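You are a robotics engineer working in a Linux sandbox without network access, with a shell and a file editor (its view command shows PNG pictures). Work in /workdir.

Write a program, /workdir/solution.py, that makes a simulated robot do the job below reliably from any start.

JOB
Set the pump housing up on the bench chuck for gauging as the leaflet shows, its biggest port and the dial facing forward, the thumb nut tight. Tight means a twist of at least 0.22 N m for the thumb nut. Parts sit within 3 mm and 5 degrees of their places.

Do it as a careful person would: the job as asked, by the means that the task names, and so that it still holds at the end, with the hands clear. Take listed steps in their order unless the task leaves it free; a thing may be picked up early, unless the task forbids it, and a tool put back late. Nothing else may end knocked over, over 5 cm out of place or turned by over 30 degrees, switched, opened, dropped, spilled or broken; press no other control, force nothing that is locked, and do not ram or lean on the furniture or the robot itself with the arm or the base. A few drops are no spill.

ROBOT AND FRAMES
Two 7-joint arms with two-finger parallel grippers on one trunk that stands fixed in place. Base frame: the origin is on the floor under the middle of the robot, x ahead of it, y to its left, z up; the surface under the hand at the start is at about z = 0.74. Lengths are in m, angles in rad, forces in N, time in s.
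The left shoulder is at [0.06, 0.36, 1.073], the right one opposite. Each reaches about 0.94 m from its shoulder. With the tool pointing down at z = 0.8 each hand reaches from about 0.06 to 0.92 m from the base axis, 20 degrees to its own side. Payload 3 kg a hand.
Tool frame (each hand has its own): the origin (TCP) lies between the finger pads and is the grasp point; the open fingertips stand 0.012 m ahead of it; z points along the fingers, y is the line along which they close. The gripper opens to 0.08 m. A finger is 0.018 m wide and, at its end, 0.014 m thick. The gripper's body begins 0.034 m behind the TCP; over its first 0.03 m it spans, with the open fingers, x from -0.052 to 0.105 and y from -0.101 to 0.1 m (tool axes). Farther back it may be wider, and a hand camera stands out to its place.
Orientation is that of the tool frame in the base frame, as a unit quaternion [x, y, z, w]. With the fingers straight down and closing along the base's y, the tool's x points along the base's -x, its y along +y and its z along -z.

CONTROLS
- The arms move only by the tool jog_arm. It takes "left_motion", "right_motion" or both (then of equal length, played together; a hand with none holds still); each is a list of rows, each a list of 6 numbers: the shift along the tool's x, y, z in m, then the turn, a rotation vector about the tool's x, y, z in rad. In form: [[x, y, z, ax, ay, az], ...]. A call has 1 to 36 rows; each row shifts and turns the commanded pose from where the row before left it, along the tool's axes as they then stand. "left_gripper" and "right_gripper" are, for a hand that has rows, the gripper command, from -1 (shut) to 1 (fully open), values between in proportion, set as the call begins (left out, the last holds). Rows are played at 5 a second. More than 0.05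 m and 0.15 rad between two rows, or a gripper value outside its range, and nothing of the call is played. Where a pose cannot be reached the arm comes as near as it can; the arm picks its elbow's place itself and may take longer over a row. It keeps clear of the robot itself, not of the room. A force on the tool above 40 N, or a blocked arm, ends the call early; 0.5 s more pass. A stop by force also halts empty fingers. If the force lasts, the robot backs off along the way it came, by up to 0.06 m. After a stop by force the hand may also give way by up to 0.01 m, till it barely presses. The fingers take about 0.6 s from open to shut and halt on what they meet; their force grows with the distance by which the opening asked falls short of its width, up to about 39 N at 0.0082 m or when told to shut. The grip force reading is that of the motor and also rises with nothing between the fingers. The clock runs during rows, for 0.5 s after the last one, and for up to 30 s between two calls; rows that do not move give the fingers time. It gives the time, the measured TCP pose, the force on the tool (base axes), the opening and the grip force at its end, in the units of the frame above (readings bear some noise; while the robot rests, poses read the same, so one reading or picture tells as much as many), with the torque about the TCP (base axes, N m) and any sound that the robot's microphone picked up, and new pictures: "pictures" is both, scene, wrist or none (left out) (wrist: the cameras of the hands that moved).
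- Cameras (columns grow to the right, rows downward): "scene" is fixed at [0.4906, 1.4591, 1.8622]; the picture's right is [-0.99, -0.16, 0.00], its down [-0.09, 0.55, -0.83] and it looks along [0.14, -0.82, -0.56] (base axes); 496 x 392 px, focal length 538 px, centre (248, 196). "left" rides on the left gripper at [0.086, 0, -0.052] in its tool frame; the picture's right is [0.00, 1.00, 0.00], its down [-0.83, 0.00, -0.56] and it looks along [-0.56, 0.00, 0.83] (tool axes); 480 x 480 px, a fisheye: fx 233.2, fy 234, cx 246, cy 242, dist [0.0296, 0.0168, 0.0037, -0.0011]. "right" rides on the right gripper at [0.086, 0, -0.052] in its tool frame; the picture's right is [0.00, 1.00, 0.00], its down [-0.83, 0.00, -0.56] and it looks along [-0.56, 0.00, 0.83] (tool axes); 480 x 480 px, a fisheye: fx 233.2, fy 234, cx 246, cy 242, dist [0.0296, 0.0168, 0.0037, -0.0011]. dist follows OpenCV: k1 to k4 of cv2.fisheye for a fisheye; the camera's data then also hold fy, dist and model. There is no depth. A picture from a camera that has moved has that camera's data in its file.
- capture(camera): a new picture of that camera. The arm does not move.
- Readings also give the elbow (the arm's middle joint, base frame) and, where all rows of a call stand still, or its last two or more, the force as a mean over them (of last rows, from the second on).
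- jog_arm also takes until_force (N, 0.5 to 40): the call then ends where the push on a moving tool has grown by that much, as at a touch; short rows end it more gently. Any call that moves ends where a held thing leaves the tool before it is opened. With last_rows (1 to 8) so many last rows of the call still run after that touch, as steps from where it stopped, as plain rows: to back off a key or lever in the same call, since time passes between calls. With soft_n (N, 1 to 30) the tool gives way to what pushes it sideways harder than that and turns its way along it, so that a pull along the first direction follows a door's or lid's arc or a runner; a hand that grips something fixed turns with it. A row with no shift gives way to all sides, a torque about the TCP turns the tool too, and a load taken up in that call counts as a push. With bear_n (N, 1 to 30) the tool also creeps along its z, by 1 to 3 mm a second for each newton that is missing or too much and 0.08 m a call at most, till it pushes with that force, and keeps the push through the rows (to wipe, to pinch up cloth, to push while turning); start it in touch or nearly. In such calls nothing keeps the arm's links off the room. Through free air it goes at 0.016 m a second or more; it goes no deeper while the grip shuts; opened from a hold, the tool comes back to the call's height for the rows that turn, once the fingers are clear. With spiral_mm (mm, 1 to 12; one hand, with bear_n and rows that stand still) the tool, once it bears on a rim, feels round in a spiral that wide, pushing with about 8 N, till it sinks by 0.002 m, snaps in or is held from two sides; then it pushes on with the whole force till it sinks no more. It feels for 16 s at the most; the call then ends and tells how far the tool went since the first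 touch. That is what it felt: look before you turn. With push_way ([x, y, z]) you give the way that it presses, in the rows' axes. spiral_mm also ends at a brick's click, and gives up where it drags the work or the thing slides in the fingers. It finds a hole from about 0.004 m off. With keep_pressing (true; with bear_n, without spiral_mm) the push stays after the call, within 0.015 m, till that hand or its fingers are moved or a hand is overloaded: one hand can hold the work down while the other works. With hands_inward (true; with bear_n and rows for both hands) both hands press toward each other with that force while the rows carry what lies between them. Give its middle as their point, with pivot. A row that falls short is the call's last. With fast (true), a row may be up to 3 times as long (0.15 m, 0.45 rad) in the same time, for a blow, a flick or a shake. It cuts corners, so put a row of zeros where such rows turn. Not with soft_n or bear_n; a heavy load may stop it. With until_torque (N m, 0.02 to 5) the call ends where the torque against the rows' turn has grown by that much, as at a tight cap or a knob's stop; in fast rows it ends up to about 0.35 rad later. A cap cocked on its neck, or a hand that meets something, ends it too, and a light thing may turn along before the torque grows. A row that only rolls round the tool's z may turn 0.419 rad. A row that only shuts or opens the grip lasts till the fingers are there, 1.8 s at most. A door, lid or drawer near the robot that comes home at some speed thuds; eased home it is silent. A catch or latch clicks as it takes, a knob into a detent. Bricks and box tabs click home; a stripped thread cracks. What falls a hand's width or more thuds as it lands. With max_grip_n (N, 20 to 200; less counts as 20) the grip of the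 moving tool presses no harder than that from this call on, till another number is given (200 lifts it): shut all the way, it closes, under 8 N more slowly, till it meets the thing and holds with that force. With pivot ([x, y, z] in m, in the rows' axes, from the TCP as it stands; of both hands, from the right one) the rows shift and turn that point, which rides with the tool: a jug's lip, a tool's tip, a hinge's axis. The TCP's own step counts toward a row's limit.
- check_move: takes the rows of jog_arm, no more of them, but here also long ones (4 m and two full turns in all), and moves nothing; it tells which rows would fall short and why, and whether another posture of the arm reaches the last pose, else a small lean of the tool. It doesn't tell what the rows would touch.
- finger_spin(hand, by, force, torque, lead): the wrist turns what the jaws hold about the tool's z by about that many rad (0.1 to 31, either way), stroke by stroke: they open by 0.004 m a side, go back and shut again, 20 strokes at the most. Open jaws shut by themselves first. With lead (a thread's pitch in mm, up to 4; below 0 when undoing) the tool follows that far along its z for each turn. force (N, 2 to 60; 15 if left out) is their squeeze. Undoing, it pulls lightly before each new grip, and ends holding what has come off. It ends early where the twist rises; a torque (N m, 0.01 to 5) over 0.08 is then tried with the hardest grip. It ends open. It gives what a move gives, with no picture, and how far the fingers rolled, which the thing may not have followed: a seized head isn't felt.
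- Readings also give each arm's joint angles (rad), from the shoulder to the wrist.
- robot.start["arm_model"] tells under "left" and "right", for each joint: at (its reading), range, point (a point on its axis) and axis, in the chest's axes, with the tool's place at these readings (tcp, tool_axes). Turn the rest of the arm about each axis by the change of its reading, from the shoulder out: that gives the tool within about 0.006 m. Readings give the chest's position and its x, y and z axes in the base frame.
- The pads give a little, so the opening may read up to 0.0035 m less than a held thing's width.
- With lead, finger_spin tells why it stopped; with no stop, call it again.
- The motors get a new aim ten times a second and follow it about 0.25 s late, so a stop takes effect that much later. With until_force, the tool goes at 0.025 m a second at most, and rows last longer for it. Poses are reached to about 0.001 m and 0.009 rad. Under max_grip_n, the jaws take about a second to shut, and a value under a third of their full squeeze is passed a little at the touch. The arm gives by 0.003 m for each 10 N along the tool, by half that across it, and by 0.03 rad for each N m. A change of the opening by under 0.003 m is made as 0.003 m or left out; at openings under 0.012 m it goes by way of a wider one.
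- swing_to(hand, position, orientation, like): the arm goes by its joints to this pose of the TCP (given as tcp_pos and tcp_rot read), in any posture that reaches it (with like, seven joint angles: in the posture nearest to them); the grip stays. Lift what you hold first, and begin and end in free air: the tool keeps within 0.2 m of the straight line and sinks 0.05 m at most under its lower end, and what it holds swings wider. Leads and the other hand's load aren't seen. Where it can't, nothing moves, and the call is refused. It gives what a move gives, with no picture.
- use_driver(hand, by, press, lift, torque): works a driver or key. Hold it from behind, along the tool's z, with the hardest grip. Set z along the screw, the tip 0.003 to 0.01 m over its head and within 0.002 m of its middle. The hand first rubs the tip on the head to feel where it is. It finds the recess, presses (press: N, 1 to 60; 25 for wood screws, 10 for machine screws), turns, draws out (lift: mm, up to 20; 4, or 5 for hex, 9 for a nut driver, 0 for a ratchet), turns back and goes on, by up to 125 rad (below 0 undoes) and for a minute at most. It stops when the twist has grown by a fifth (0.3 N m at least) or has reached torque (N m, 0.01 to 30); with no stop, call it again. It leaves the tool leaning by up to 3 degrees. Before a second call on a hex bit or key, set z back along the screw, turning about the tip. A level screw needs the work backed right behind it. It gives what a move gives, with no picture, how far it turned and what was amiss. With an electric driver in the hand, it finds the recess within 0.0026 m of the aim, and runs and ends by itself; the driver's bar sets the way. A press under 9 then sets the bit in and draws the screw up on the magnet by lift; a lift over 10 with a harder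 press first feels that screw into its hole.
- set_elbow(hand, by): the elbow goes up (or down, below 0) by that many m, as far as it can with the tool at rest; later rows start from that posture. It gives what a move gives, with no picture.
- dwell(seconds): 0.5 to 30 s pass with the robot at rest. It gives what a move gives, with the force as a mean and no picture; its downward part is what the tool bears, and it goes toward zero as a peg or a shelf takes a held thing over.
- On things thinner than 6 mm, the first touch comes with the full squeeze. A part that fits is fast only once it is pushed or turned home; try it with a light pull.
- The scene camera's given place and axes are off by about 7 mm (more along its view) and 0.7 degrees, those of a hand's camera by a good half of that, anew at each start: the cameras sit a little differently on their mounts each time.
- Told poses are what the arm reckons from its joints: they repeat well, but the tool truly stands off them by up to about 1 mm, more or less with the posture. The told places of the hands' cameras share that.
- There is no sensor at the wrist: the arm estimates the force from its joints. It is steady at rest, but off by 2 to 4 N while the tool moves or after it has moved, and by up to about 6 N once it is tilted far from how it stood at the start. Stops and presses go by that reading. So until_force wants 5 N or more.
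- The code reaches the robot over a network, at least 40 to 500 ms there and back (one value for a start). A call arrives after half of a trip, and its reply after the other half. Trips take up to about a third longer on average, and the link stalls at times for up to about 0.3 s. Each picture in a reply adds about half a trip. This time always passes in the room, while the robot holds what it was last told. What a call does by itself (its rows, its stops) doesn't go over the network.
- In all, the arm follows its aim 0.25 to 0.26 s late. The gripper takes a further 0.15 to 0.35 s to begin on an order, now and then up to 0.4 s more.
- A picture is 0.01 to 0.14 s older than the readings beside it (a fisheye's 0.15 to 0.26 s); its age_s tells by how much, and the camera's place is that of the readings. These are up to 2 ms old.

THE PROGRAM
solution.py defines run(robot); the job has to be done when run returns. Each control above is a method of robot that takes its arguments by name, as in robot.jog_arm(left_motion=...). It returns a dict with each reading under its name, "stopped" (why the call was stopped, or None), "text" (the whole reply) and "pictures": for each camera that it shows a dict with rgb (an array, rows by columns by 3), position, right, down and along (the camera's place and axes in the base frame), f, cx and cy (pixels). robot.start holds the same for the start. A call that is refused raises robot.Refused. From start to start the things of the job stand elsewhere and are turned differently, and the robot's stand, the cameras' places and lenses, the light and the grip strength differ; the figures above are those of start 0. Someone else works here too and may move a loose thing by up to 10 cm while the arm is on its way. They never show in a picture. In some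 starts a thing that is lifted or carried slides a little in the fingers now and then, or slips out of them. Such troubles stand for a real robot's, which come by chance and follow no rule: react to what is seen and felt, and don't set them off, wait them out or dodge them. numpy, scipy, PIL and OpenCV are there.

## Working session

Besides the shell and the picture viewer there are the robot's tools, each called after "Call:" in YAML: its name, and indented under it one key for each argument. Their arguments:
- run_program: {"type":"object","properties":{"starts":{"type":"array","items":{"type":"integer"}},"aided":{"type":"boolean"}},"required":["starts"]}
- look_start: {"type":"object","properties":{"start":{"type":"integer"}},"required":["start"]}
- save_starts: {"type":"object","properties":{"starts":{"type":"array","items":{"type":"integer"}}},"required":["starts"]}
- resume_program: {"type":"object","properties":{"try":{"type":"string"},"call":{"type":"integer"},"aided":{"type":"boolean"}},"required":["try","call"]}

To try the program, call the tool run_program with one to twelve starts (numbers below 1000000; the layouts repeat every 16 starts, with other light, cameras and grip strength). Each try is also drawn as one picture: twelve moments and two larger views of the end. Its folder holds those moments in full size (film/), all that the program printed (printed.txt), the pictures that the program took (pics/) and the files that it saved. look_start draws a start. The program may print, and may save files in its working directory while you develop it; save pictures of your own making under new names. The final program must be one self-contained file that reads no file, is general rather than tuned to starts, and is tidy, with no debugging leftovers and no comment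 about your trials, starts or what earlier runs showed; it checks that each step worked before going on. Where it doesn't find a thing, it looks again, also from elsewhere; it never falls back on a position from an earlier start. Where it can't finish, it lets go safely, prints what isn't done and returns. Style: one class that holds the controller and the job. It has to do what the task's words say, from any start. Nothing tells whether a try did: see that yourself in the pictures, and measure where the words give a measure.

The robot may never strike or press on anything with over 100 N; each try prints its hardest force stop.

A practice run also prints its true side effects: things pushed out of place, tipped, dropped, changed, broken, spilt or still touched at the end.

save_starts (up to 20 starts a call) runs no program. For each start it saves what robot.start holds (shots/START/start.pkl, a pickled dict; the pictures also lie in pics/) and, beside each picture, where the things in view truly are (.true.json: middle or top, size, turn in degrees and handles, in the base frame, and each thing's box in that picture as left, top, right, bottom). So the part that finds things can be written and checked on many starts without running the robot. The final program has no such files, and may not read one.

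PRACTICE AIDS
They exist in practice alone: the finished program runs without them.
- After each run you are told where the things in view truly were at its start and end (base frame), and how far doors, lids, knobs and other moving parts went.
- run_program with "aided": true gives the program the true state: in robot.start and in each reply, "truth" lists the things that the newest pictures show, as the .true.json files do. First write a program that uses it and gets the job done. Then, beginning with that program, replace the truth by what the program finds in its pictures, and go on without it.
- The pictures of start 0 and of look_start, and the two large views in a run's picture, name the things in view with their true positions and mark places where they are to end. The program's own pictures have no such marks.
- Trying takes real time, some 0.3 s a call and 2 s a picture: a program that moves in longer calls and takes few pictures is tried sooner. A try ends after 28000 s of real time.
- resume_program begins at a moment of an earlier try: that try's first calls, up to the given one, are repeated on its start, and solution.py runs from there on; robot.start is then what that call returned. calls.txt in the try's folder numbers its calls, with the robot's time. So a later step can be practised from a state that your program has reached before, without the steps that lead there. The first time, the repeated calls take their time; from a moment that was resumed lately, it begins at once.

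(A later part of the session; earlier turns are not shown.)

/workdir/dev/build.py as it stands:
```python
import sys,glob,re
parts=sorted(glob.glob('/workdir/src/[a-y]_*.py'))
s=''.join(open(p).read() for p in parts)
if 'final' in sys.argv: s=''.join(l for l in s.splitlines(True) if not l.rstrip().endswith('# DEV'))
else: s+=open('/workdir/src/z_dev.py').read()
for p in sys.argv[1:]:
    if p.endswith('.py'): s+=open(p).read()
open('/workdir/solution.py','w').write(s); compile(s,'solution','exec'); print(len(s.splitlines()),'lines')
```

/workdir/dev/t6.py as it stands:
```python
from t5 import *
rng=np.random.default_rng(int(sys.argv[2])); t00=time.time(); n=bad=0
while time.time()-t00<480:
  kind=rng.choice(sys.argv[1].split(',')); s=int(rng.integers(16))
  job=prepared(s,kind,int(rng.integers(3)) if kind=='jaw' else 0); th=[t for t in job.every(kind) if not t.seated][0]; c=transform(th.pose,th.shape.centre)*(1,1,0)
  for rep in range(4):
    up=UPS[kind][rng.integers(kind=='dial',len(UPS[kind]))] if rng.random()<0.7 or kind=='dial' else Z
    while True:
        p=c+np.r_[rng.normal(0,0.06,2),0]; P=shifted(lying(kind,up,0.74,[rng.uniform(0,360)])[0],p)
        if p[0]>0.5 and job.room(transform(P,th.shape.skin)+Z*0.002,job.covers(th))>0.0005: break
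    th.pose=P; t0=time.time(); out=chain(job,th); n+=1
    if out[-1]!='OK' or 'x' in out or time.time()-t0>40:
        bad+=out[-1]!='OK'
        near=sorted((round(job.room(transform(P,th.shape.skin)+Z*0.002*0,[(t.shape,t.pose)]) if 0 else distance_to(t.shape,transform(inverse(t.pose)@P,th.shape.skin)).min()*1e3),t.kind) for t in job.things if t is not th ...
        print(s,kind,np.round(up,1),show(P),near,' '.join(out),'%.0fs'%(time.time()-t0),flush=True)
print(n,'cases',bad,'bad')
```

```bash
cd /workdir/dev; python3 build.py; (timeout 570 python3 t6.py dial 1 > o1.txt &  timeout 570 python3 t6.py arm,disc,nut 2 > o2.txt; wait); cut -c1-170 o1.txt o2.txt
```

```text
1764 lines
7 dial [0.  1.  0.3] (897 -438 768 yaw -9) [(86, 'rest'), (170, 'leaflet')] x x x x 0s
10 dial [-1. -0. -0.] (948 -162 751 yaw 0) [(14, 'rest'), (36, 'leaflet')] x x x x 1s
9 dial [1. 0. 0.] (877 -329 752 yaw 0) [(10, 'rest'), (192, 'chuck')] x x x x 1s
9 dial [-1. -0. -0.] (895 -164 751 yaw 0) [(23, 'rest'), (34, 'chuck')] x x x x 1s
10 dial [0.  1.  0.3] (854 -220 768 yaw 90) [(10, 'rest'), (100, 'chuck')] x x x x 0s
10 dial [1. 0. 0.] (884 -133 752 yaw 0) [(8, 'rest'), (15, 'chuck')] x x x x 1s
8 dial [0.  1.  0.3] (926 -291 768 yaw -166) [(40, 'rest'), (149, 'chuck')] x x x x 0s
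10 dial [0.  1.  0.3] (779 -211 768 yaw -176) [(8, 'rest'), (68, 'chuck')] x x x r5.5 [1.0.0.] r3.9 [0.0.1.] r2.0 OK 10s
10 dial [0.  1.  0.3] (788 -211 768 yaw 64) [(1, 'rest'), (67, 'chuck')] x x x r5.4 [-1.0.0.] r1.8 OK 1s
0 dial [1. 0. 0.] (867 -316 752 yaw 0) [(5, 'rest'), (179, 'chuck')] x x x x 3s
7 dial [-1. -0. -0.] (877 -314 751 yaw 0) [(7, 'rest'), (102, 'leaflet')] x x x x 1s
7 dial [1. 0. 0.] (957 -388 752 yaw 0) [(82, 'rest'), (182, 'leaflet')] x x x x 1s
14 dial [1. 0. 0.] (905 -334 752 yaw 0) [(5, 'rest'), (196, 'chuck')] x x x x 1s
14 dial [1. 0. 0.] (894 -373 752 yaw 0) [(23, 'rest'), (236, 'chuck')] x x x x 1s
14 dial [0.  1.  0.3] (950 -427 768 yaw -21) [(79, 'rest'), (246, 'chuck')] x x x x 0s
5 dial [0.  1.  0.3] (893 -233 768 yaw -172) [(4, 'rest'), (90, 'chuck')] x x x x 0s
2 dial [0.  1.  0.3] (853 -274 768 yaw -176) [(1, 'rest'), (131, 'chuck')] x x x x 0s
11 dial [0.  1.  0.3] (886 -221 768 yaw -39) [(9, 'rest'), (71, 'chuck')] x x x x 1s
11 dial [0.  1.  0.3] (943 -184 768 yaw 127) [(23, 'rest'), (79, 'chuck')] x x x x 0s
11 dial [-1. -0. -0.] (915 -65 751 yaw 0) [(9, 'rest'), (30, 'chuck')] x x x x 1s
8 dial [1. 0. 0.] (905 -88 752 yaw 0) [(34, 'chuck'), (47, 'leaflet')] x x x x 1s
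9 dial [1. 0. 0.] (917 -348 752 yaw 0) [(34, 'rest'), (167, 'chuck')] x r5.9 [0.0.1.] r1.6 OK 1s
9 dial [0.  1.  0.3] (888 -189 768 yaw -114) [(15, 'rest'), (58, 'chuck')] x x r3.6 [0.0.1.] r0.8 OK 1s
15 dial [-1. -0. -0.] (977 -248 751 yaw 0) [(22, 'rest'), (81, 'leaflet')] x x x x 1s
8 dial [1. 0. 0.] (996 -136 752 yaw 0) [(73, 'chuck'), (89, 'leaflet')] x x x x 1s
8 dial [ 0.  -1.   0.3] (869 -234 768 yaw 31) [(12, 'rest'), (94, 'chuck')] x x x x 0s
8 dial [-1. -0. -0.] (914 -250 751 yaw 0) [(26, 'rest'), (79, 'chuck')] x x x x 1s
14 dial [1. 0. 0.] (929 -268 752 yaw 0) [(30, 'rest'), (124, 'chuck')] x x x x 1s
14 dial [0.  1.  0.3] (894 -222 768 yaw 18) [(40, 'chuck'), (47, 'rest')] x x x x 0s
14 dial [ 0.  -1.   0.3] (886 -208 768 yaw 1) [(29, 'rest'), (65, 'chuck')] x x x x 0s
8 dial [0.  1.  0.3] (800 -314 768 yaw -126) [(6, 'rest'), (179, 'chuck')] x x x r5.1 [1.0.0.] r2.9 [0.0.1.] r1.3 OK 2s
7 dial [0.  1.  0.3] (815 -171 768 yaw -58) [(24, 'rest'), (30, 'chuck')] x x x x 2s
7 dial [0.  1.  0.3] (941 -140 768 yaw 109) [(5, 'leaflet'), (47, 'chuck')] x x x x 0s
8 dial [0.  1.  0.3] (770 -202 768 yaw -83) [(1, 'rest'), (78, 'chuck')] x x x x 1s
2 dial [0.  1.  0.3] (791 -362 768 yaw -138) [(1, 'rest'), (212, 'leaflet')] x x x x 1s
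7 dial [-1. -0. -0.] (884 -158 751 yaw 0) [(22, 'rest'), (25, 'chuck')] x x x x 2s
15 dial [-1. -0. -0.] (956 -165 751 yaw 0) [(1, 'leaflet'), (45, 'rest')] x x x x 1s
13 dial [1. 0. 0.] (906 -217 752 yaw 0) [(20, 'rest'), (34, 'chuck')] x x x x 1s
13 dial [ 0.  -1.   0.3] (920 -249 768 yaw -139) [(15, 'rest'), (82, 'chuck')] x x x x 0s
11 dial [-1. -0. -0.] (913 -188 751 yaw 0) [(3, 'rest'), (56, 'chuck')] x x x x 1s
13 dial [1. 0. 0.] (858 -177 752 yaw 0) [(5, 'rest'), (40, 'chuck')] x x x x 1s
13 dial [-1. -0. -0.] (940 -323 751 yaw 0) [(55, 'rest'), (186, 'chuck')] x x x x 1s
13 dial [0.  1.  0.3] (821 -173 768 yaw -102) [(20, 'rest'), (47, 'chuck')] x x r2.7 [0.0.1.] r0.7 OK 1s
7 dial [ 0.  -1.   0.3] (898 -205 768 yaw -107) [(18, 'rest'), (57, 'leaflet')] x x x x 0s
15 dial [0.  1.  0.3] (892 -294 768 yaw -161) [(2, 'rest'), (148, 'leaflet')] x x x x 1s
1 dial [0.  1.  0.3] (931 -271 768 yaw 173) [(71, 'rest'), (96, 'leaflet')] x x x x 0s
10 dial [-1. -0. -0.] (945 -222 751 yaw 0) [(32, 'rest'), (55, 'chuck')] x x x x 1s
15 dial [0.  1.  0.3] (917 -190 768 yaw 103) [(17, 'rest'), (48, 'leaflet')] x x x x 1s
15 dial [-1. -0. -0.] (913 -216 751 yaw 0) [(9, 'rest'), (69, 'leaflet')] x x x x 2s
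15 dial [-1. -0. -0.] (933 -333 751 yaw 0) [(41, 'rest'), (170, 'leaflet')] x x x x 1s
15 dial [ 0.  -1.   0.3] (880 -193 768 yaw -151) [(14, 'rest'), (16, 'chuck')] x x x x 1s
6 dial [ 0.  -1.   0.3] (853 -181 768 yaw -143) [(8, 'leaflet'), (10, 'chuck')] x x x x 1s
6 dial [ 0.  -1.   0.3] (856 -347 768 yaw -92) [(11, 'rest'), (178, 'leaflet')] x x x x 1s
6 dial [ 0.  -1.   0.3] (871 -187 768 yaw 45) [(8, 'leaflet'), (36, 'rest')] x x x x 1s
10 dial [ 0.  -1.   0.3] (923 -300 768 yaw -145) [(49, 'rest'), (127, 'chuck')] x x x r5.6 [1.0.0.] r4.1 [0.0.1.] r2.0 OK 8s
14 dial [-1. -0. -0.] (913 -300 751 yaw 0) [(14, 'rest'), (159, 'chuck')] x x x x 2s
14 dial [-1. -0. -0.] (863 -386 751 yaw 0) [(21, 'rest'), (249, 'chuck')] x x x x 2s
10 dial [0.  1.  0.3] (903 -237 768 yaw 5) [(25, 'rest'), (52, 'chuck')] x x x x 0s
2 dial [1. 0. 0.] (910 -338 752 yaw 0) [(5, 'rest'), (186, 'leaflet')] x r4.3 [1.0.0.] r2.8 [0.0.1.] r1.1 OK 2s
10 dial [0.  1.  0.3] (785 -227 768 yaw 57) [(12, 'rest'), (75, 'chuck')] x x x r5.4 [-1.0.0.] r1.8 OK 1s
4 dial [-1. -0. -0.] (891 -207 751 yaw 0) [(5, 'rest'), (65, 'chuck')] x x x x 1s
4 dial [0.  1.  0.3] (919 -236 768 yaw -115) [(27, 'rest'), (104, 'chuck')] x x x x 1s
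4 dial [-1. -0. -0.] (912 -244 751 yaw 0) [(18, 'rest'), (107, 'chuck')] x x x x 1s
13 dial [0.  1.  0.3] (898 -306 768 yaw -149) [(22, 'rest'), (166, 'chuck')] x x x x 0s
13 dial [1. 0. 0.] (908 -145 752 yaw 0) [(26, 'rest'), (37, 'chuck')] x x x x 1s
10 dial [0.  1.  0.3] (1011 -143 768 yaw 109) [(32, 'leaflet'), (81, 'rest')] x x x x 0s
10 dial [-1. -0. -0.] (972 -130 751 yaw 0) [(2, 'leaflet'), (95, 'rest')] x x x x 1s
4 dial [ 0.  -1.   0.3] (936 -257 768 yaw 106) [(38, 'rest'), (131, 'chuck')] x r6.4 [0.0.1.] r0.8 OK 0s
4 dial [-1. -0. -0.] (899 -279 751 yaw 0) [(16, 'rest'), (142, 'chuck')] x x x x 1s
196 cases 59 bad
13 arm [0. 0. 1.] (893 -171 740 yaw -83) [(23, 'rest'), (47, 'chuck')] x x x x 1s
1 arm [0. 0. 1.] (896 -222 740 yaw 130) [(19, 'chuck'), (27, 'leaflet')] x x x x 4s
1 arm [0. 1. 0.] (844 -193 753 yaw 145) [(9, 'chuck'), (40, 'leaflet')] x r4.6 [1.0.0.] r2.5 [0.0.1.] r1.0 OK 4s
11 arm [0. 0. 1.] (783 -237 740 yaw -17) [(21, 'rest'), (59, 'dial')] x x x r3.2 [0.0.1.] r0.8 OK 3s
0 arm [0. 0. 1.] (809 -213 740 yaw -19) [(1, 'rest'), (36, 'dial')] x x x x 1s
1 arm [0. 0. 1.] (894 -232 740 yaw 122) [(21, 'chuck'), (25, 'leaflet')] x x x x 1s
3 arm [0. 1. 0.] (664 -200 753 yaw 46) [(10, 'chuck'), (71, 'jaw')] x x x x 5s
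13 arm [0. 0. 1.] (926 -214 740 yaw 130) [(16, 'chuck'), (26, 'rest')] x x x x 1s
9 arm [0. 0. 1.] (912 -221 740 yaw -95) [(2, 'rest'), (35, 'dial')] x x x x 1s
9 arm [0. 1. 0.] (833 -203 753 yaw 157) [(15, 'rest'), (37, 'chuck')] x x x x 13s
184 cases 8 bad
```

```bash
cd /workdir; ls; wc -l src/*.py solution.py; cat dev/build.py; cat dev/sum.sh; cat dev/brief.sh
```

```text
dev
pics
runs
shots
solution.py
src
src_v1
src_v2
src_v3
start0
   179 src/a_geometry.py
   145 src/b_models.py
   322 src/c_vision.py
   120 src/d_grasps.py
   947 src/e_job.py
    51 src/z_dev.py
  1764 solution.py
  3528 total
import sys,glob,re
parts=sorted(glob.glob('/workdir/src/[a-y]_*.py'))
s=''.join(open(p).read() for p in parts)
if 'final' in sys.argv: s=''.join(l for l in s.splitlines(True) if not l.rstrip().endswith('# DEV'))
else: s+=open('/workdir/src/z_dev.py').read()
for p in sys.argv[1:]:
    if p.endswith('.py'): s+=open(p).read()
open('/workdir/solution.py','w').write(s); compile(s,'solution','exec'); print(len(s.splitlines()),'lines')
#!/bin/bash
# brief anomalies of runs
for d in /workdir/runs/$1*; do echo "== $(basename $d)"; grep -E "LOST|SETBACK|slid|failed|stopped|spiral|Traceback|Error|SOUND" $d/log.txt | grep -v "rose to the torque" | cut -c1-${2:-150}
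python3 - $d <<'P'
import sys,re
t=open(sys.argv[1]+'/log.txt').read()
f=lambda p:[float(x) for x in re.findall(p,t)]
print('  min approach',min(f(r'approach ([\d.]+)'),default=0),'held',min(f(r'held ([\d.]+)'),default=0),'released',min(f(r'released ([\d.]+)'),default=0),'found',min(f(r'found \w+ ([\d.]+)'),default=0),'grip',max(f(r'gripped [\d.]+ ([\d.]+)'),default=0),'base',[(k,float(s)) for k,s in re.findall(r'base (\w+) ([\d.]+)',t) if float(s)<0.45],'spins',t.count(' spin '),'insp',re.findall(r'inspect (\w+ [\d.]+)',t))
P
done
#!/bin/bash
grep -vE "view|base |hover|judge .* False|leads|down |inspect" /workdir/runs/$1*/log.txt | sed -E 's/truth \[([^]]*)\] yaw (\S+) tilt (\S+) d.*/T[\1] \2 \3/; s/^(  held [0-9.]+) .*/\1/' | cut -c1-${2:-150} | awk '/^  held/{h=h" "$2; next} /^ approach/{h=h" a"$2; next} {if(h!=""){print "  ..."h; h=""}; print}'
```

```bash
cd /workdir; sed -n 1,420p src/e_job.py
```

```text
# ---------------------------------------------------------------- the robot and its job

HANDS = ('left', 'right')
NAMES = dict(chuck='chuck', leaflet='leaflet', rest='gauge rest', jaw='top jaw', housing='pump housing',
             disc='setting disc', arm='gauge arm', nut='thumb nut', dial='dial gauge')
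ORDER = ('jaw', 'jaw', 'jaw', 'housing', 'disc', 'arm', 'nut', 'dial')
CARRIER = dict(jaw='chuck', housing='chuck', disc='housing', arm='chuck', nut='chuck', dial='arm')
# How far, in mm, each part travels from first meeting its seat till it is home.
ENTRY = dict(jaw=10, housing=12, disc=54, arm=29, nut=15, dial=45)
# Expected errors, in mm and degrees: of a thing that stands flat, lies anyhow or is well known,
# and, in the tool's axes, of one that is held as it was gripped or has slid.
FLAT = (10, 10, 1, 0.3, 0.3, 10)
FREE = (6, 6, 6, 8, 8, 8)
KNOWN = (1.5, 1.5, 1.5, 0.5, 0.5, 0.5)
GRIPPED = (0.3, 0.5, 3, 1, 4, 1)
SLID = (4, 1, 4, 3, 8, 3)
# Likenesses: under the first a thing has gone, under the second it is not made out, over the third it is there.
GONE, ABSENT, PRESENT = 0.1, 0.3, 0.45
NUT_TORQUES = (0.35, 0.35, 0.35, 0.35, 0.3, 0.27)
BENCH_HEIGHT = 0.74
OVER_PARTS = 0.145
TIPPING = 22 * DEGREE
STILL = [0.0] * 6


def require(condition, trouble):
    if not condition:
        raise RuntimeError(trouble)


class GaugingSetUp:
    """Drives the two arms, one at a time, through the steps of the leaflet."""

    def __init__(self, robot):
        self.robot = robot
        self.state = robot.start
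        self.shoulder, self.roll_range = {}, {}
        for hand in HANDS:
            model = robot.start['arm_model'][hand]
            self.shoulder[hand] = np.add(robot.start['chest position'], model['point'][0])
            sense = np.sign(np.dot(model['axis'][6], model['tool_axes'][2]))
            self.roll_range[hand] = np.sort(sense * np.array(model['range'][6]))
        self.mount = dict.fromkeys(HANDS, MOUNT)
        self.bench_tone = {}
        self.datum = {}
        self.bench = BENCH_HEIGHT
        self.things = [SimpleNamespace(kind=kind, name=NAMES[kind], shape=SHAPES[kind], pose=None, found=False,
                                       fallen=False, seated=False)
                       for kind in ('chuck', 'leaflet', 'housing', 'disc', 'arm', 'dial', 'rest',
                                    'jaw', 'jaw', 'jaw', 'nut')]
        self.outline = None
        self.views = []
        self.shunned = []
        self.slack = 0.0
        self.hand = 'left'
        self.load = None
        self.hold = None
        self.nut_tight = False

    # ------------------------------------------------------------ the scene as known

    def every(self, kind):
        return [thing for thing in self.things if thing.kind == kind]

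    def the(self, kind):
        return self.every(kind)[0]

    def covers(self, *but):
        return [(thing.shape, thing.pose) for thing in self.things
                if thing.found and not any(thing is other for other in but)]

    def inland(self, places):
        """How far places lie inside the edge of the bench."""
        return -(places[..., :2] @ self.outline[:, :2].T + self.outline[:, 2]).max(-1)

    def room(self, points, obstacles):
        """How far the points are from the bench and from the obstacles."""
        least = points[:, 2].min() - self.bench
        for shape, pose in obstacles:
            local = transform(inverse(pose), points)
            near = local[np.linalg.norm(local - shape.centre, axis=1) < shape.radius + 0.04]
            if len(near):
                least = min(least, distance_to(shape, near).min())
        return least

    def seats(self, kind):
        """The poses at which a part of this kind may end."""
        chuck = self.the('chuck').pose
        if kind == 'jaw':
            seats = [chuck @ level(*polar(JAW_SEAT, slot, CHUCK_TOP) * MM, slot + 180) for slot in SLOTS]
            return [seat for seat in seats
                    if not any(jaw.seated and gap(jaw.pose, seat)[0] < 0.01 for jaw in self.every('jaw'))]
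        if kind == 'housing':
            return [chuck @ level(0, 0, (CHUCK_TOP + JAW_TOP) * MM)]
        if kind == 'disc':
            return lookalikes(kind, self.the('housing').pose @ level(0, 0, HOUSING_FLOOR * MM))
        if kind == 'arm':
            return [chuck @ level(0, POST_Y * MM, POST_SHOULDER * MM, 90)]
        if kind == 'nut':
            return lookalikes(kind, chuck @ level(0, POST_Y * MM, (POST_SHOULDER + ARM_TOP) * MM))
        hole = transform(self.the('arm').pose, np.array([ARM_REACH, 0, ARM_TOP + DIAL_OVER_SEAT]) * MM)
        return [frame(hole, chuck[:3, :3])]

    def misfit(self, thing, seats):
        """The nearest seat, the part's offset from it in mm, and its angle to it in degrees."""
        seat = min(seats, key=lambda seat: np.dot(gap(seat, thing.pose), (1, 0.01)))
        tilt = np.linalg.norm(swing(seat[:3, 2], thing.pose[:3, 2]))
        angle = tilt if thing.kind in ROUND else gap(seat, thing.pose)[1]
        return seat, (thing.pose - seat)[:3, 3] / MM, angle / DEGREE

    def next_kind(self):
        return next((kind for kind in ORDER if not all(thing.seated for thing in self.every(kind))), None)

    def judge(self, thing):
        """Notes whether a part whose turn has come sits on its seat."""
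        if thing.kind == self.next_kind():
            seat, offset, angle = self.misfit(thing, self.seats(thing.kind))
            thing.seated = (np.linalg.norm(offset) < 3.5 and angle < (2.5 if thing.kind in ('housing', 'dial') else 6)
                            and (thing.kind != 'nut' or self.nut_tight))
            log('  judge', thing.kind, thing.seated, off(thing.pose, seat), versus(self, thing.kind, thing.pose))  # DEV
            if thing.seated:
                thing.pose = seat

    def on_thread(self, thing):
        if thing.kind != 'nut':
            return False
        _, offset, angle = self.misfit(thing, self.seats('nut'))
        return np.linalg.norm(offset[:2]) < 3 and abs(offset[2]) < NUT_THREAD + 2 and angle < 6

    def lies_flat(self, thing):
        tipping = (settled(thing.kind, thing.pose, self.bench) - thing.pose)[2]
        return np.linalg.norm(tipping[:3]) < 0.03 and abs(tipping[3]) < 0.003

    def plausible(self, thing, pose):
        """Whether a part could be at a pose: over the bench, not inside anything and not seen through."""
        chuck = self.the('chuck')
        skin = transform(pose, thing.shape.skin)
        core = (skin + skin.mean(0)) / 2
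        inside = sum((distance_to(shape, transform(inverse(other), core)) < 0).mean()
                     for shape, other in self.covers(thing))
        return (self.inland(skin.mean(0)) > -0.03 and inside < 0.3
                and self.room(skin, [(chuck.shape, chuck.pose)]) > -0.008
                and not any(shows_through(view, thing.shape, pose, chuck, self.covers(thing, chuck))
                            for view in self.views[-3:]))

    def lose(self, thing, fallen):
        log('  LOST', thing.kind, 'fallen', fallen)  # DEV
        thing.found = False
        thing.fallen = thing.fallen or fallen
        self.views = [] if fallen else self.views[-1:]

    # ------------------------------------------------------------ what the arms can reach

    def posture(self, hand, tool):
        """How the arm stands, elbow up, for a tool pose, and how much reach and roll it has left."""
        upper, lower, along = 0.3266, 0.3928, tool[:3, 2]
        flange = tool[:3, 3] - 0.207 * along
        forearm = unit(flange - self.shoulder[hand])
        for _ in range(3):
            outward = unit(forearm - along * (forearm @ along))
            wrist = flange - 0.088 * outward
            span = np.linalg.norm(wrist - self.shoulder[hand])
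            toward = (wrist - self.shoulder[hand]) / span
            bend = 0.21 + np.arccos(min(1, (span ** 2 + lower ** 2 - upper ** 2) / (2 * span * lower)))
            forearm = toward * np.cos(bend) + unit(toward * toward[2] - Z) * np.sin(bend)
        low, high = self.roll_range[hand]
        middle = (low + high) / 2
        roll = (np.arctan2(outward @ tool[:3, 1], -outward @ tool[:3, 0]) - middle + np.pi) % (2 * np.pi) - np.pi
        return SimpleNamespace(wrist=wrist, forearm=forearm, toward=toward, roll=roll + middle,
                               spare_reach=upper + lower - span, spare_roll=(high - low) / 2 - abs(roll),
                               bend=np.arccos(np.clip(forearm @ along, -1, 1)))

    def strain(self, hand, tool):
        """What a pose costs for being near the arm's limits, or like one that went wrong."""
        posture = self.posture(hand, tool)
        if posture.spare_reach < 0.008 or posture.spare_roll < 0.04 or posture.bend < 0.15:
            return np.inf
        failures = sum(hand == other and np.max(np.divide(gap(tool, pose), (0.08, 0.3))) < 1
                       for other, pose in self.shunned)
        return (max(0, 0.03 - posture.spare_reach) * 30 + max(0, 0.3 - posture.spare_roll) * 2
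                + max(0, 0.5 - posture.bend) * 2 + 0.5 * failures)

    def hand_room(self, hand, tool, obstacles):
        posture = self.posture(hand, tool)
        forearm = posture.wrist - np.outer(np.arange(5) * 0.04, posture.forearm)
        arm_room = min((distance_to(shape, transform(inverse(pose), forearm)).min() for shape, pose in obstacles),
                       default=1)
        return min(self.room(transform(tool, HAND_POINTS), obstacles), arm_room - 0.075)

    def finger_room(self, tool, opening, obstacles):
        return self.room(transform(tool, finger_shape(round(opening)).skin), obstacles)

    def leeway(self, tool):
        """How far the hand, with what it holds, is from everything else at a pose."""
        obstacles = self.covers(self.load)
        least = min(self.hand_room(self.hand, tool, obstacles), self.finger_room(tool, self.opening(), obstacles))
        if self.load:
            least = min(least, self.room(transform(tool @ self.hold.grip, self.load.shape.skin), obstacles))
        return least

    def drawn_in(self, tool):
        """The pose, moved toward the shoulder if the arm would fall short of it."""
        posture = self.posture(self.hand, tool)
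        return shifted(tool, -1.1 * max(0, 0.008 - posture.spare_reach) * unit(posture.toward * (1, 1, 0)))

    def stride(self, start, end, step):
        """Poses from start to end that roll the way round which the wrist allows."""
        tilt = swing(start[:3, 2], end[:3, 2])
        roll = turn_vector((turn(tilt) @ start[:3, :3]).T @ end[:3, :3])[2]
        if abs(roll) > 0.35:
            allowed = self.posture(self.hand, end).roll - self.posture(self.hand, start).roll
            roll += 2 * np.pi * round((allowed - roll) / (2 * np.pi))
        shift = end[:3, 3] - start[:3, 3]
        angle = np.hypot(np.linalg.norm(tilt), roll)
        count = int(max(np.linalg.norm(shift) / step, angle / min(0.13, 5 * step))) + 1
        return [frame(start[:3, 3] + share * shift, turn(share * tilt) @ start[:3, :3] @ turn(share * roll * Z))
                for share in np.arange(1, count + 1) / count]

    def route(self, goal):
        """The lowest clear way to a pose, or None. An empty hand crosses above all loose parts."""
        start = self.tool()
        ends = [(self.leeway(end), end) for end in (start, goal)]
        low, top = sorted((start[2, 3], goal[2, 3]))
        floor = 0 if self.load or np.linalg.norm((goal - start)[:2, 3]) < 0.03 else self.bench + OVER_PARTS

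        def margin(pose):
            return min(0.015, *(room - 0.001 + 0.2 * np.linalg.norm((pose - end)[:2, 3]) + 0.02 * gap(pose, end)[1]
                                for room, end in ends))

        heights = list(max(top, floor) + np.arange(0, 0.36, 0.02))
        for height in [None] * int(low > floor - 0.005) + heights:
            corners = [start, goal]
            if height is not None:
                corners[1:1] = [self.drawn_in(shifted(pose, Z * (height - pose[2, 3]))) for pose in corners]
            poses = []
            for before, after in zip(corners, corners[1:]):
                step = 0.015 if after is goal and height is not None else 0.025
                leg = [self.drawn_in(pose) for pose in self.stride(before, after, step)]
                poses += leg + leg[-1:]
            if all(self.leeway(pose) >= margin(pose) for pose in poses):
                return poses
        return None

    # ------------------------------------------------------------ moving

    def tool(self, hand=None):
        hand = hand or self.hand
        return frame(self.state[hand + '_tcp_pos'], Rotation.from_quat(self.state[hand + '_tcp_rot']).as_matrix())

    def opening(self, hand=None):
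        return self.state[(hand or self.hand) + '_width'] / MM

    def note(self, reply):
        """Takes in a reply, and with it where a held part is or that it is gone."""
        self.state = reply
        if reply['stopped'] and 'as much as was asked' not in reply['stopped']: log('   stopped:', reply['stopped'][:100])  # DEV
        thing = self.load
        if thing:
            thing.pose = self.tool() @ self.hold.grip
            if self.opening() < 0.5 * self.hold.width or reply[self.hand + '_grip_force'] < 3:
                self.load = None
                self.lose(thing, fallen=True)
                self.state = self.robot.dwell(seconds=2)
                raise RuntimeError(f'the {thing.name} slipped out of the fingers')

    def jog(self, rows, opening=None, **options):
        """Plays rows; tells whether nothing stopped the arm."""
        if opening is not None:
            options[self.hand + '_gripper'] = float(np.clip(opening / 40 - 1, -1, 1))
        for first in range(0, len(rows), 36):
            self.note(self.robot.jog_arm(**{self.hand + '_motion': rows[first:first + 36]}, **options))
            if self.state['stopped']:
                break
        return not self.state['stopped']

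    def follow(self, poses, **options):
        steps = [inverse(before) @ after for before, after in zip([self.tool()] + poses, poses)]
        return self.jog([[*map(float, step[:3, 3]), *map(float, turn_vector(step))] for step in steps], **options)

    def glide(self, goal, **options):
        """Moves slowly and straight to a pose."""
        return self.follow(self.stride(self.tool(), goal, 0.012), **options)

    def set_opening(self, opening):
        if abs(opening - self.opening()) > 2:
            self.jog([STILL] * 4, opening)

    def travel(self, goal):
        """Goes to a pose by a clear way; tells whether the hand got there."""
        poses = self.route(goal)
        if poses is not None and self.follow(poses):
            distance, angle = gap(self.tool(), goal)
            if distance < 0.006 and angle < 0.04:
                return True
        log('   travel failed', poses is not None, show(goal, True), show(self.tool(), True), self.state[self.hand + '_joint angles'])  # DEV
        self.shunned.append((self.hand, goal))
        return False

    def wound_up(self):
        """Whether the shoulder has drifted into a twisted posture."""
        angles = self.state[self.hand + '_joint angles']
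        return max(abs(angles[0]), abs(angles[2])) > 0.9

    def park(self):
        """Takes the hand out of the other's way, and the arm back to an easy posture."""
        side = np.sign(self.shoulder[self.hand][1])
        home = frame((0.48, side * 0.4, self.bench + 0.36), axes_along(-Z, Y))
        if (gap(self.tool(), home)[0] > 0.01 and not self.travel(home)) or self.wound_up():
            self.glide(shifted(self.tool(), Z * max(0, home[2, 3] - self.tool()[2, 3])), until_force=15)
            self.note(self.robot.swing_to(hand=self.hand, position=home[:3, 3].tolist(), orientation=[0, 1, 0, 0],
                                          like=list(self.robot.start[self.hand + '_joint angles'])))
            log('   SWUNG', self.hand, self.state[self.hand + '_joint angles'])  # DEV

    def use(self, hand):
        if hand != self.hand or self.wound_up():
            self.park()
            self.hand = hand
        self.the('chuck').pose = self.datum.get(hand, self.the('chuck').pose)

    def hand_for(self, place):
        """The hand on whose side of the chuck a place lies; near the middle, the one at work."""
        across = place[1] - self.the('chuck').pose[1, 3]
        return self.hand if abs(across) < 0.1 else HANDS[int(across < 0)]

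    # ------------------------------------------------------------ looking

    def view_of(self, hand, picture):
        return make_view(picture, self.tool(hand), self.opening(hand), self.mount[hand], self.bench_tone.get(hand))

    def look(self):
        view = self.view_of(self.hand, self.robot.capture(camera=self.hand)['pictures'][self.hand])
        self.views = self.views[-15:] + [view]
        note_view(self, self.hand, view)  # DEV
        return view

    def look_at(self, target, distance, heading, lean):
        """A picture of a place, or None. The camera stands in the direction heading from the fingers,
        counted from the robot round the hand's own side; the tool leans to look more steeply."""
        side = np.sign(self.shoulder[self.hand][1])
        rotation = turn(Z * -side * heading * DEGREE) @ axes_along(-Z, Y) @ turn(Y * lean * DEGREE)
        camera = rotation @ self.mount[self.hand][:3]
        self.set_opening(80)
        for extra in np.arange(0, 0.2, 0.02):
            tool = frame(target - camera[:, 2] * (distance + extra) - camera[:, 3], rotation)
            tool = shifted(self.drawn_in(self.drawn_in(shifted(tool, X * 0.02))), X * -0.02)
            if (tool[2, 3] > self.bench + OVER_PARTS and self.strain(self.hand, tool) < np.inf
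                    and self.leeway(tool) > 0.02):
                return self.look() if self.travel(tool) else None
        return None

    def weigh(self, thing, pose, spread):
        """Fits a pose to the latest pictures that show it best and scores it by the two likeliest.
        A pose flat on the bench is preferred to a tilted one that is hardly likelier."""
        shape, covers = thing.shape, self.covers(thing)
        views = sorted(self.views[::-1], key=lambda view: -exposure(view, shape, pose, covers))[:3]

        def lead(guess, spread):
            pose = fit(views, shape, guess, spread, covers, ROUGH + FINE)
            scores = [likeness(view, shape, fit([view], shape, pose, KNOWN, covers), covers) for view in views]
            second, best = sorted([0, 0] + scores)[-2:]
            return SimpleNamespace(pose=pose, best=best, score=np.sqrt(best * second))

        found = lead(pose, spread)
        flat = settled(thing.kind, found.pose, self.bench)
        if spread == FREE and abs(flat - found.pose)[2, 3] < 0.012:
            on_bench = lead(flat, FLAT)
            if on_bench.best + on_bench.score > found.best + found.score - 0.08:
                return on_bench
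        return found

    def suggest(self, thing, view, around, within):
        """Scored poses of a thing in a picture: standing on the bench or, after a fall, lying
        anyhow on the bench or on the chuck."""
        chuck = self.the('chuck').pose
        decks = [(0, around, within)]
        if thing.fallen and np.linalg.norm((around - chuck[:3, 3])[:2]) < within + 0.1:
            top = CHUCK_TOP + (JAW_TOP + HOUSING_TOP) * self.the('housing').seated
            decks += [(PLATE_TOP, transform(chuck, Y * -0.02), 0.13), (top, chuck[:3, 3], 0.06)]
        found = []
        for height, centre, reach in decks:
            stances = []
            for up in UPS[thing.kind][:None if thing.fallen else 1]:
                turns = [0] if thing.kind in ROUND and abs(up[2]) == 1 else range(0, 360, 6)
                stances += lying(thing.kind, up, self.bench + height * MM, turns)
            found += search(view, thing.shape, stances, centre, reach, self.covers(thing),
                            FREE if thing.fallen else FLAT)
        return found + self.hunches(thing, view)

    def hunches(self, thing, view):
        """Scored poses of a fallen part that has only dropped straight down, or onto its seat."""
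        if not thing.fallen or thing.pose is None:
            return []
        guesses = [shifted(thing.pose, Z * -drop * MM) for drop in range(0, 100, 10)]
        if thing.kind == self.next_kind():
            seat = self.misfit(thing, self.seats(thing.kind))[0]
            guesses += [shifted(seat, Z * rise * MM) for rise in range(0, ENTRY[thing.kind] + 1, 8)]
        covers = self.covers(thing)
        poses = [fit([view], thing.shape, guess, FREE, covers, ROUGH + FINE) for guess in guesses]
        return [(likeness(view, thing.shape, pose, covers), pose) for pose in poses]

    def best_lead(self, thing, suggestions):
        """The suggested pose that the latest pictures together bear out best, or None."""
        leads = [self.weigh(thing, pose, FREE if thing.fallen else FLAT)
                 for _, pose in distinct(thing.shape, suggestions, 5)]
        if thing.kind in GRASPS:
            leads = [lead for lead in leads if self.plausible(thing, lead.pose)]
        log('   leads', thing.kind, ' '.join('%.2f/%.2f' % (lead.score, lead.best) for lead in leads))  # DEV
        return max(leads, key=lambda lead: lead.score + 0.5 * lead.best, default=None)

    def accept(self, thing, lead):
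        if lead and lead.score > PRESENT:
            thing.pose, thing.found = lead.pose, True
            log('  found', thing.kind, round(lead.score, 2), show(lead.pose), versus(self, thing.kind, lead.pose))  # DEV
            self.judge(thing)
        return thing.found

    def review(self, view, but=None):
        """Follows the loose things near the hand, and notes those that are no longer there."""
        for thing in self.things[1:]:
            if thing.found and not thing.seated and thing is not but and thing is not self.load:
```

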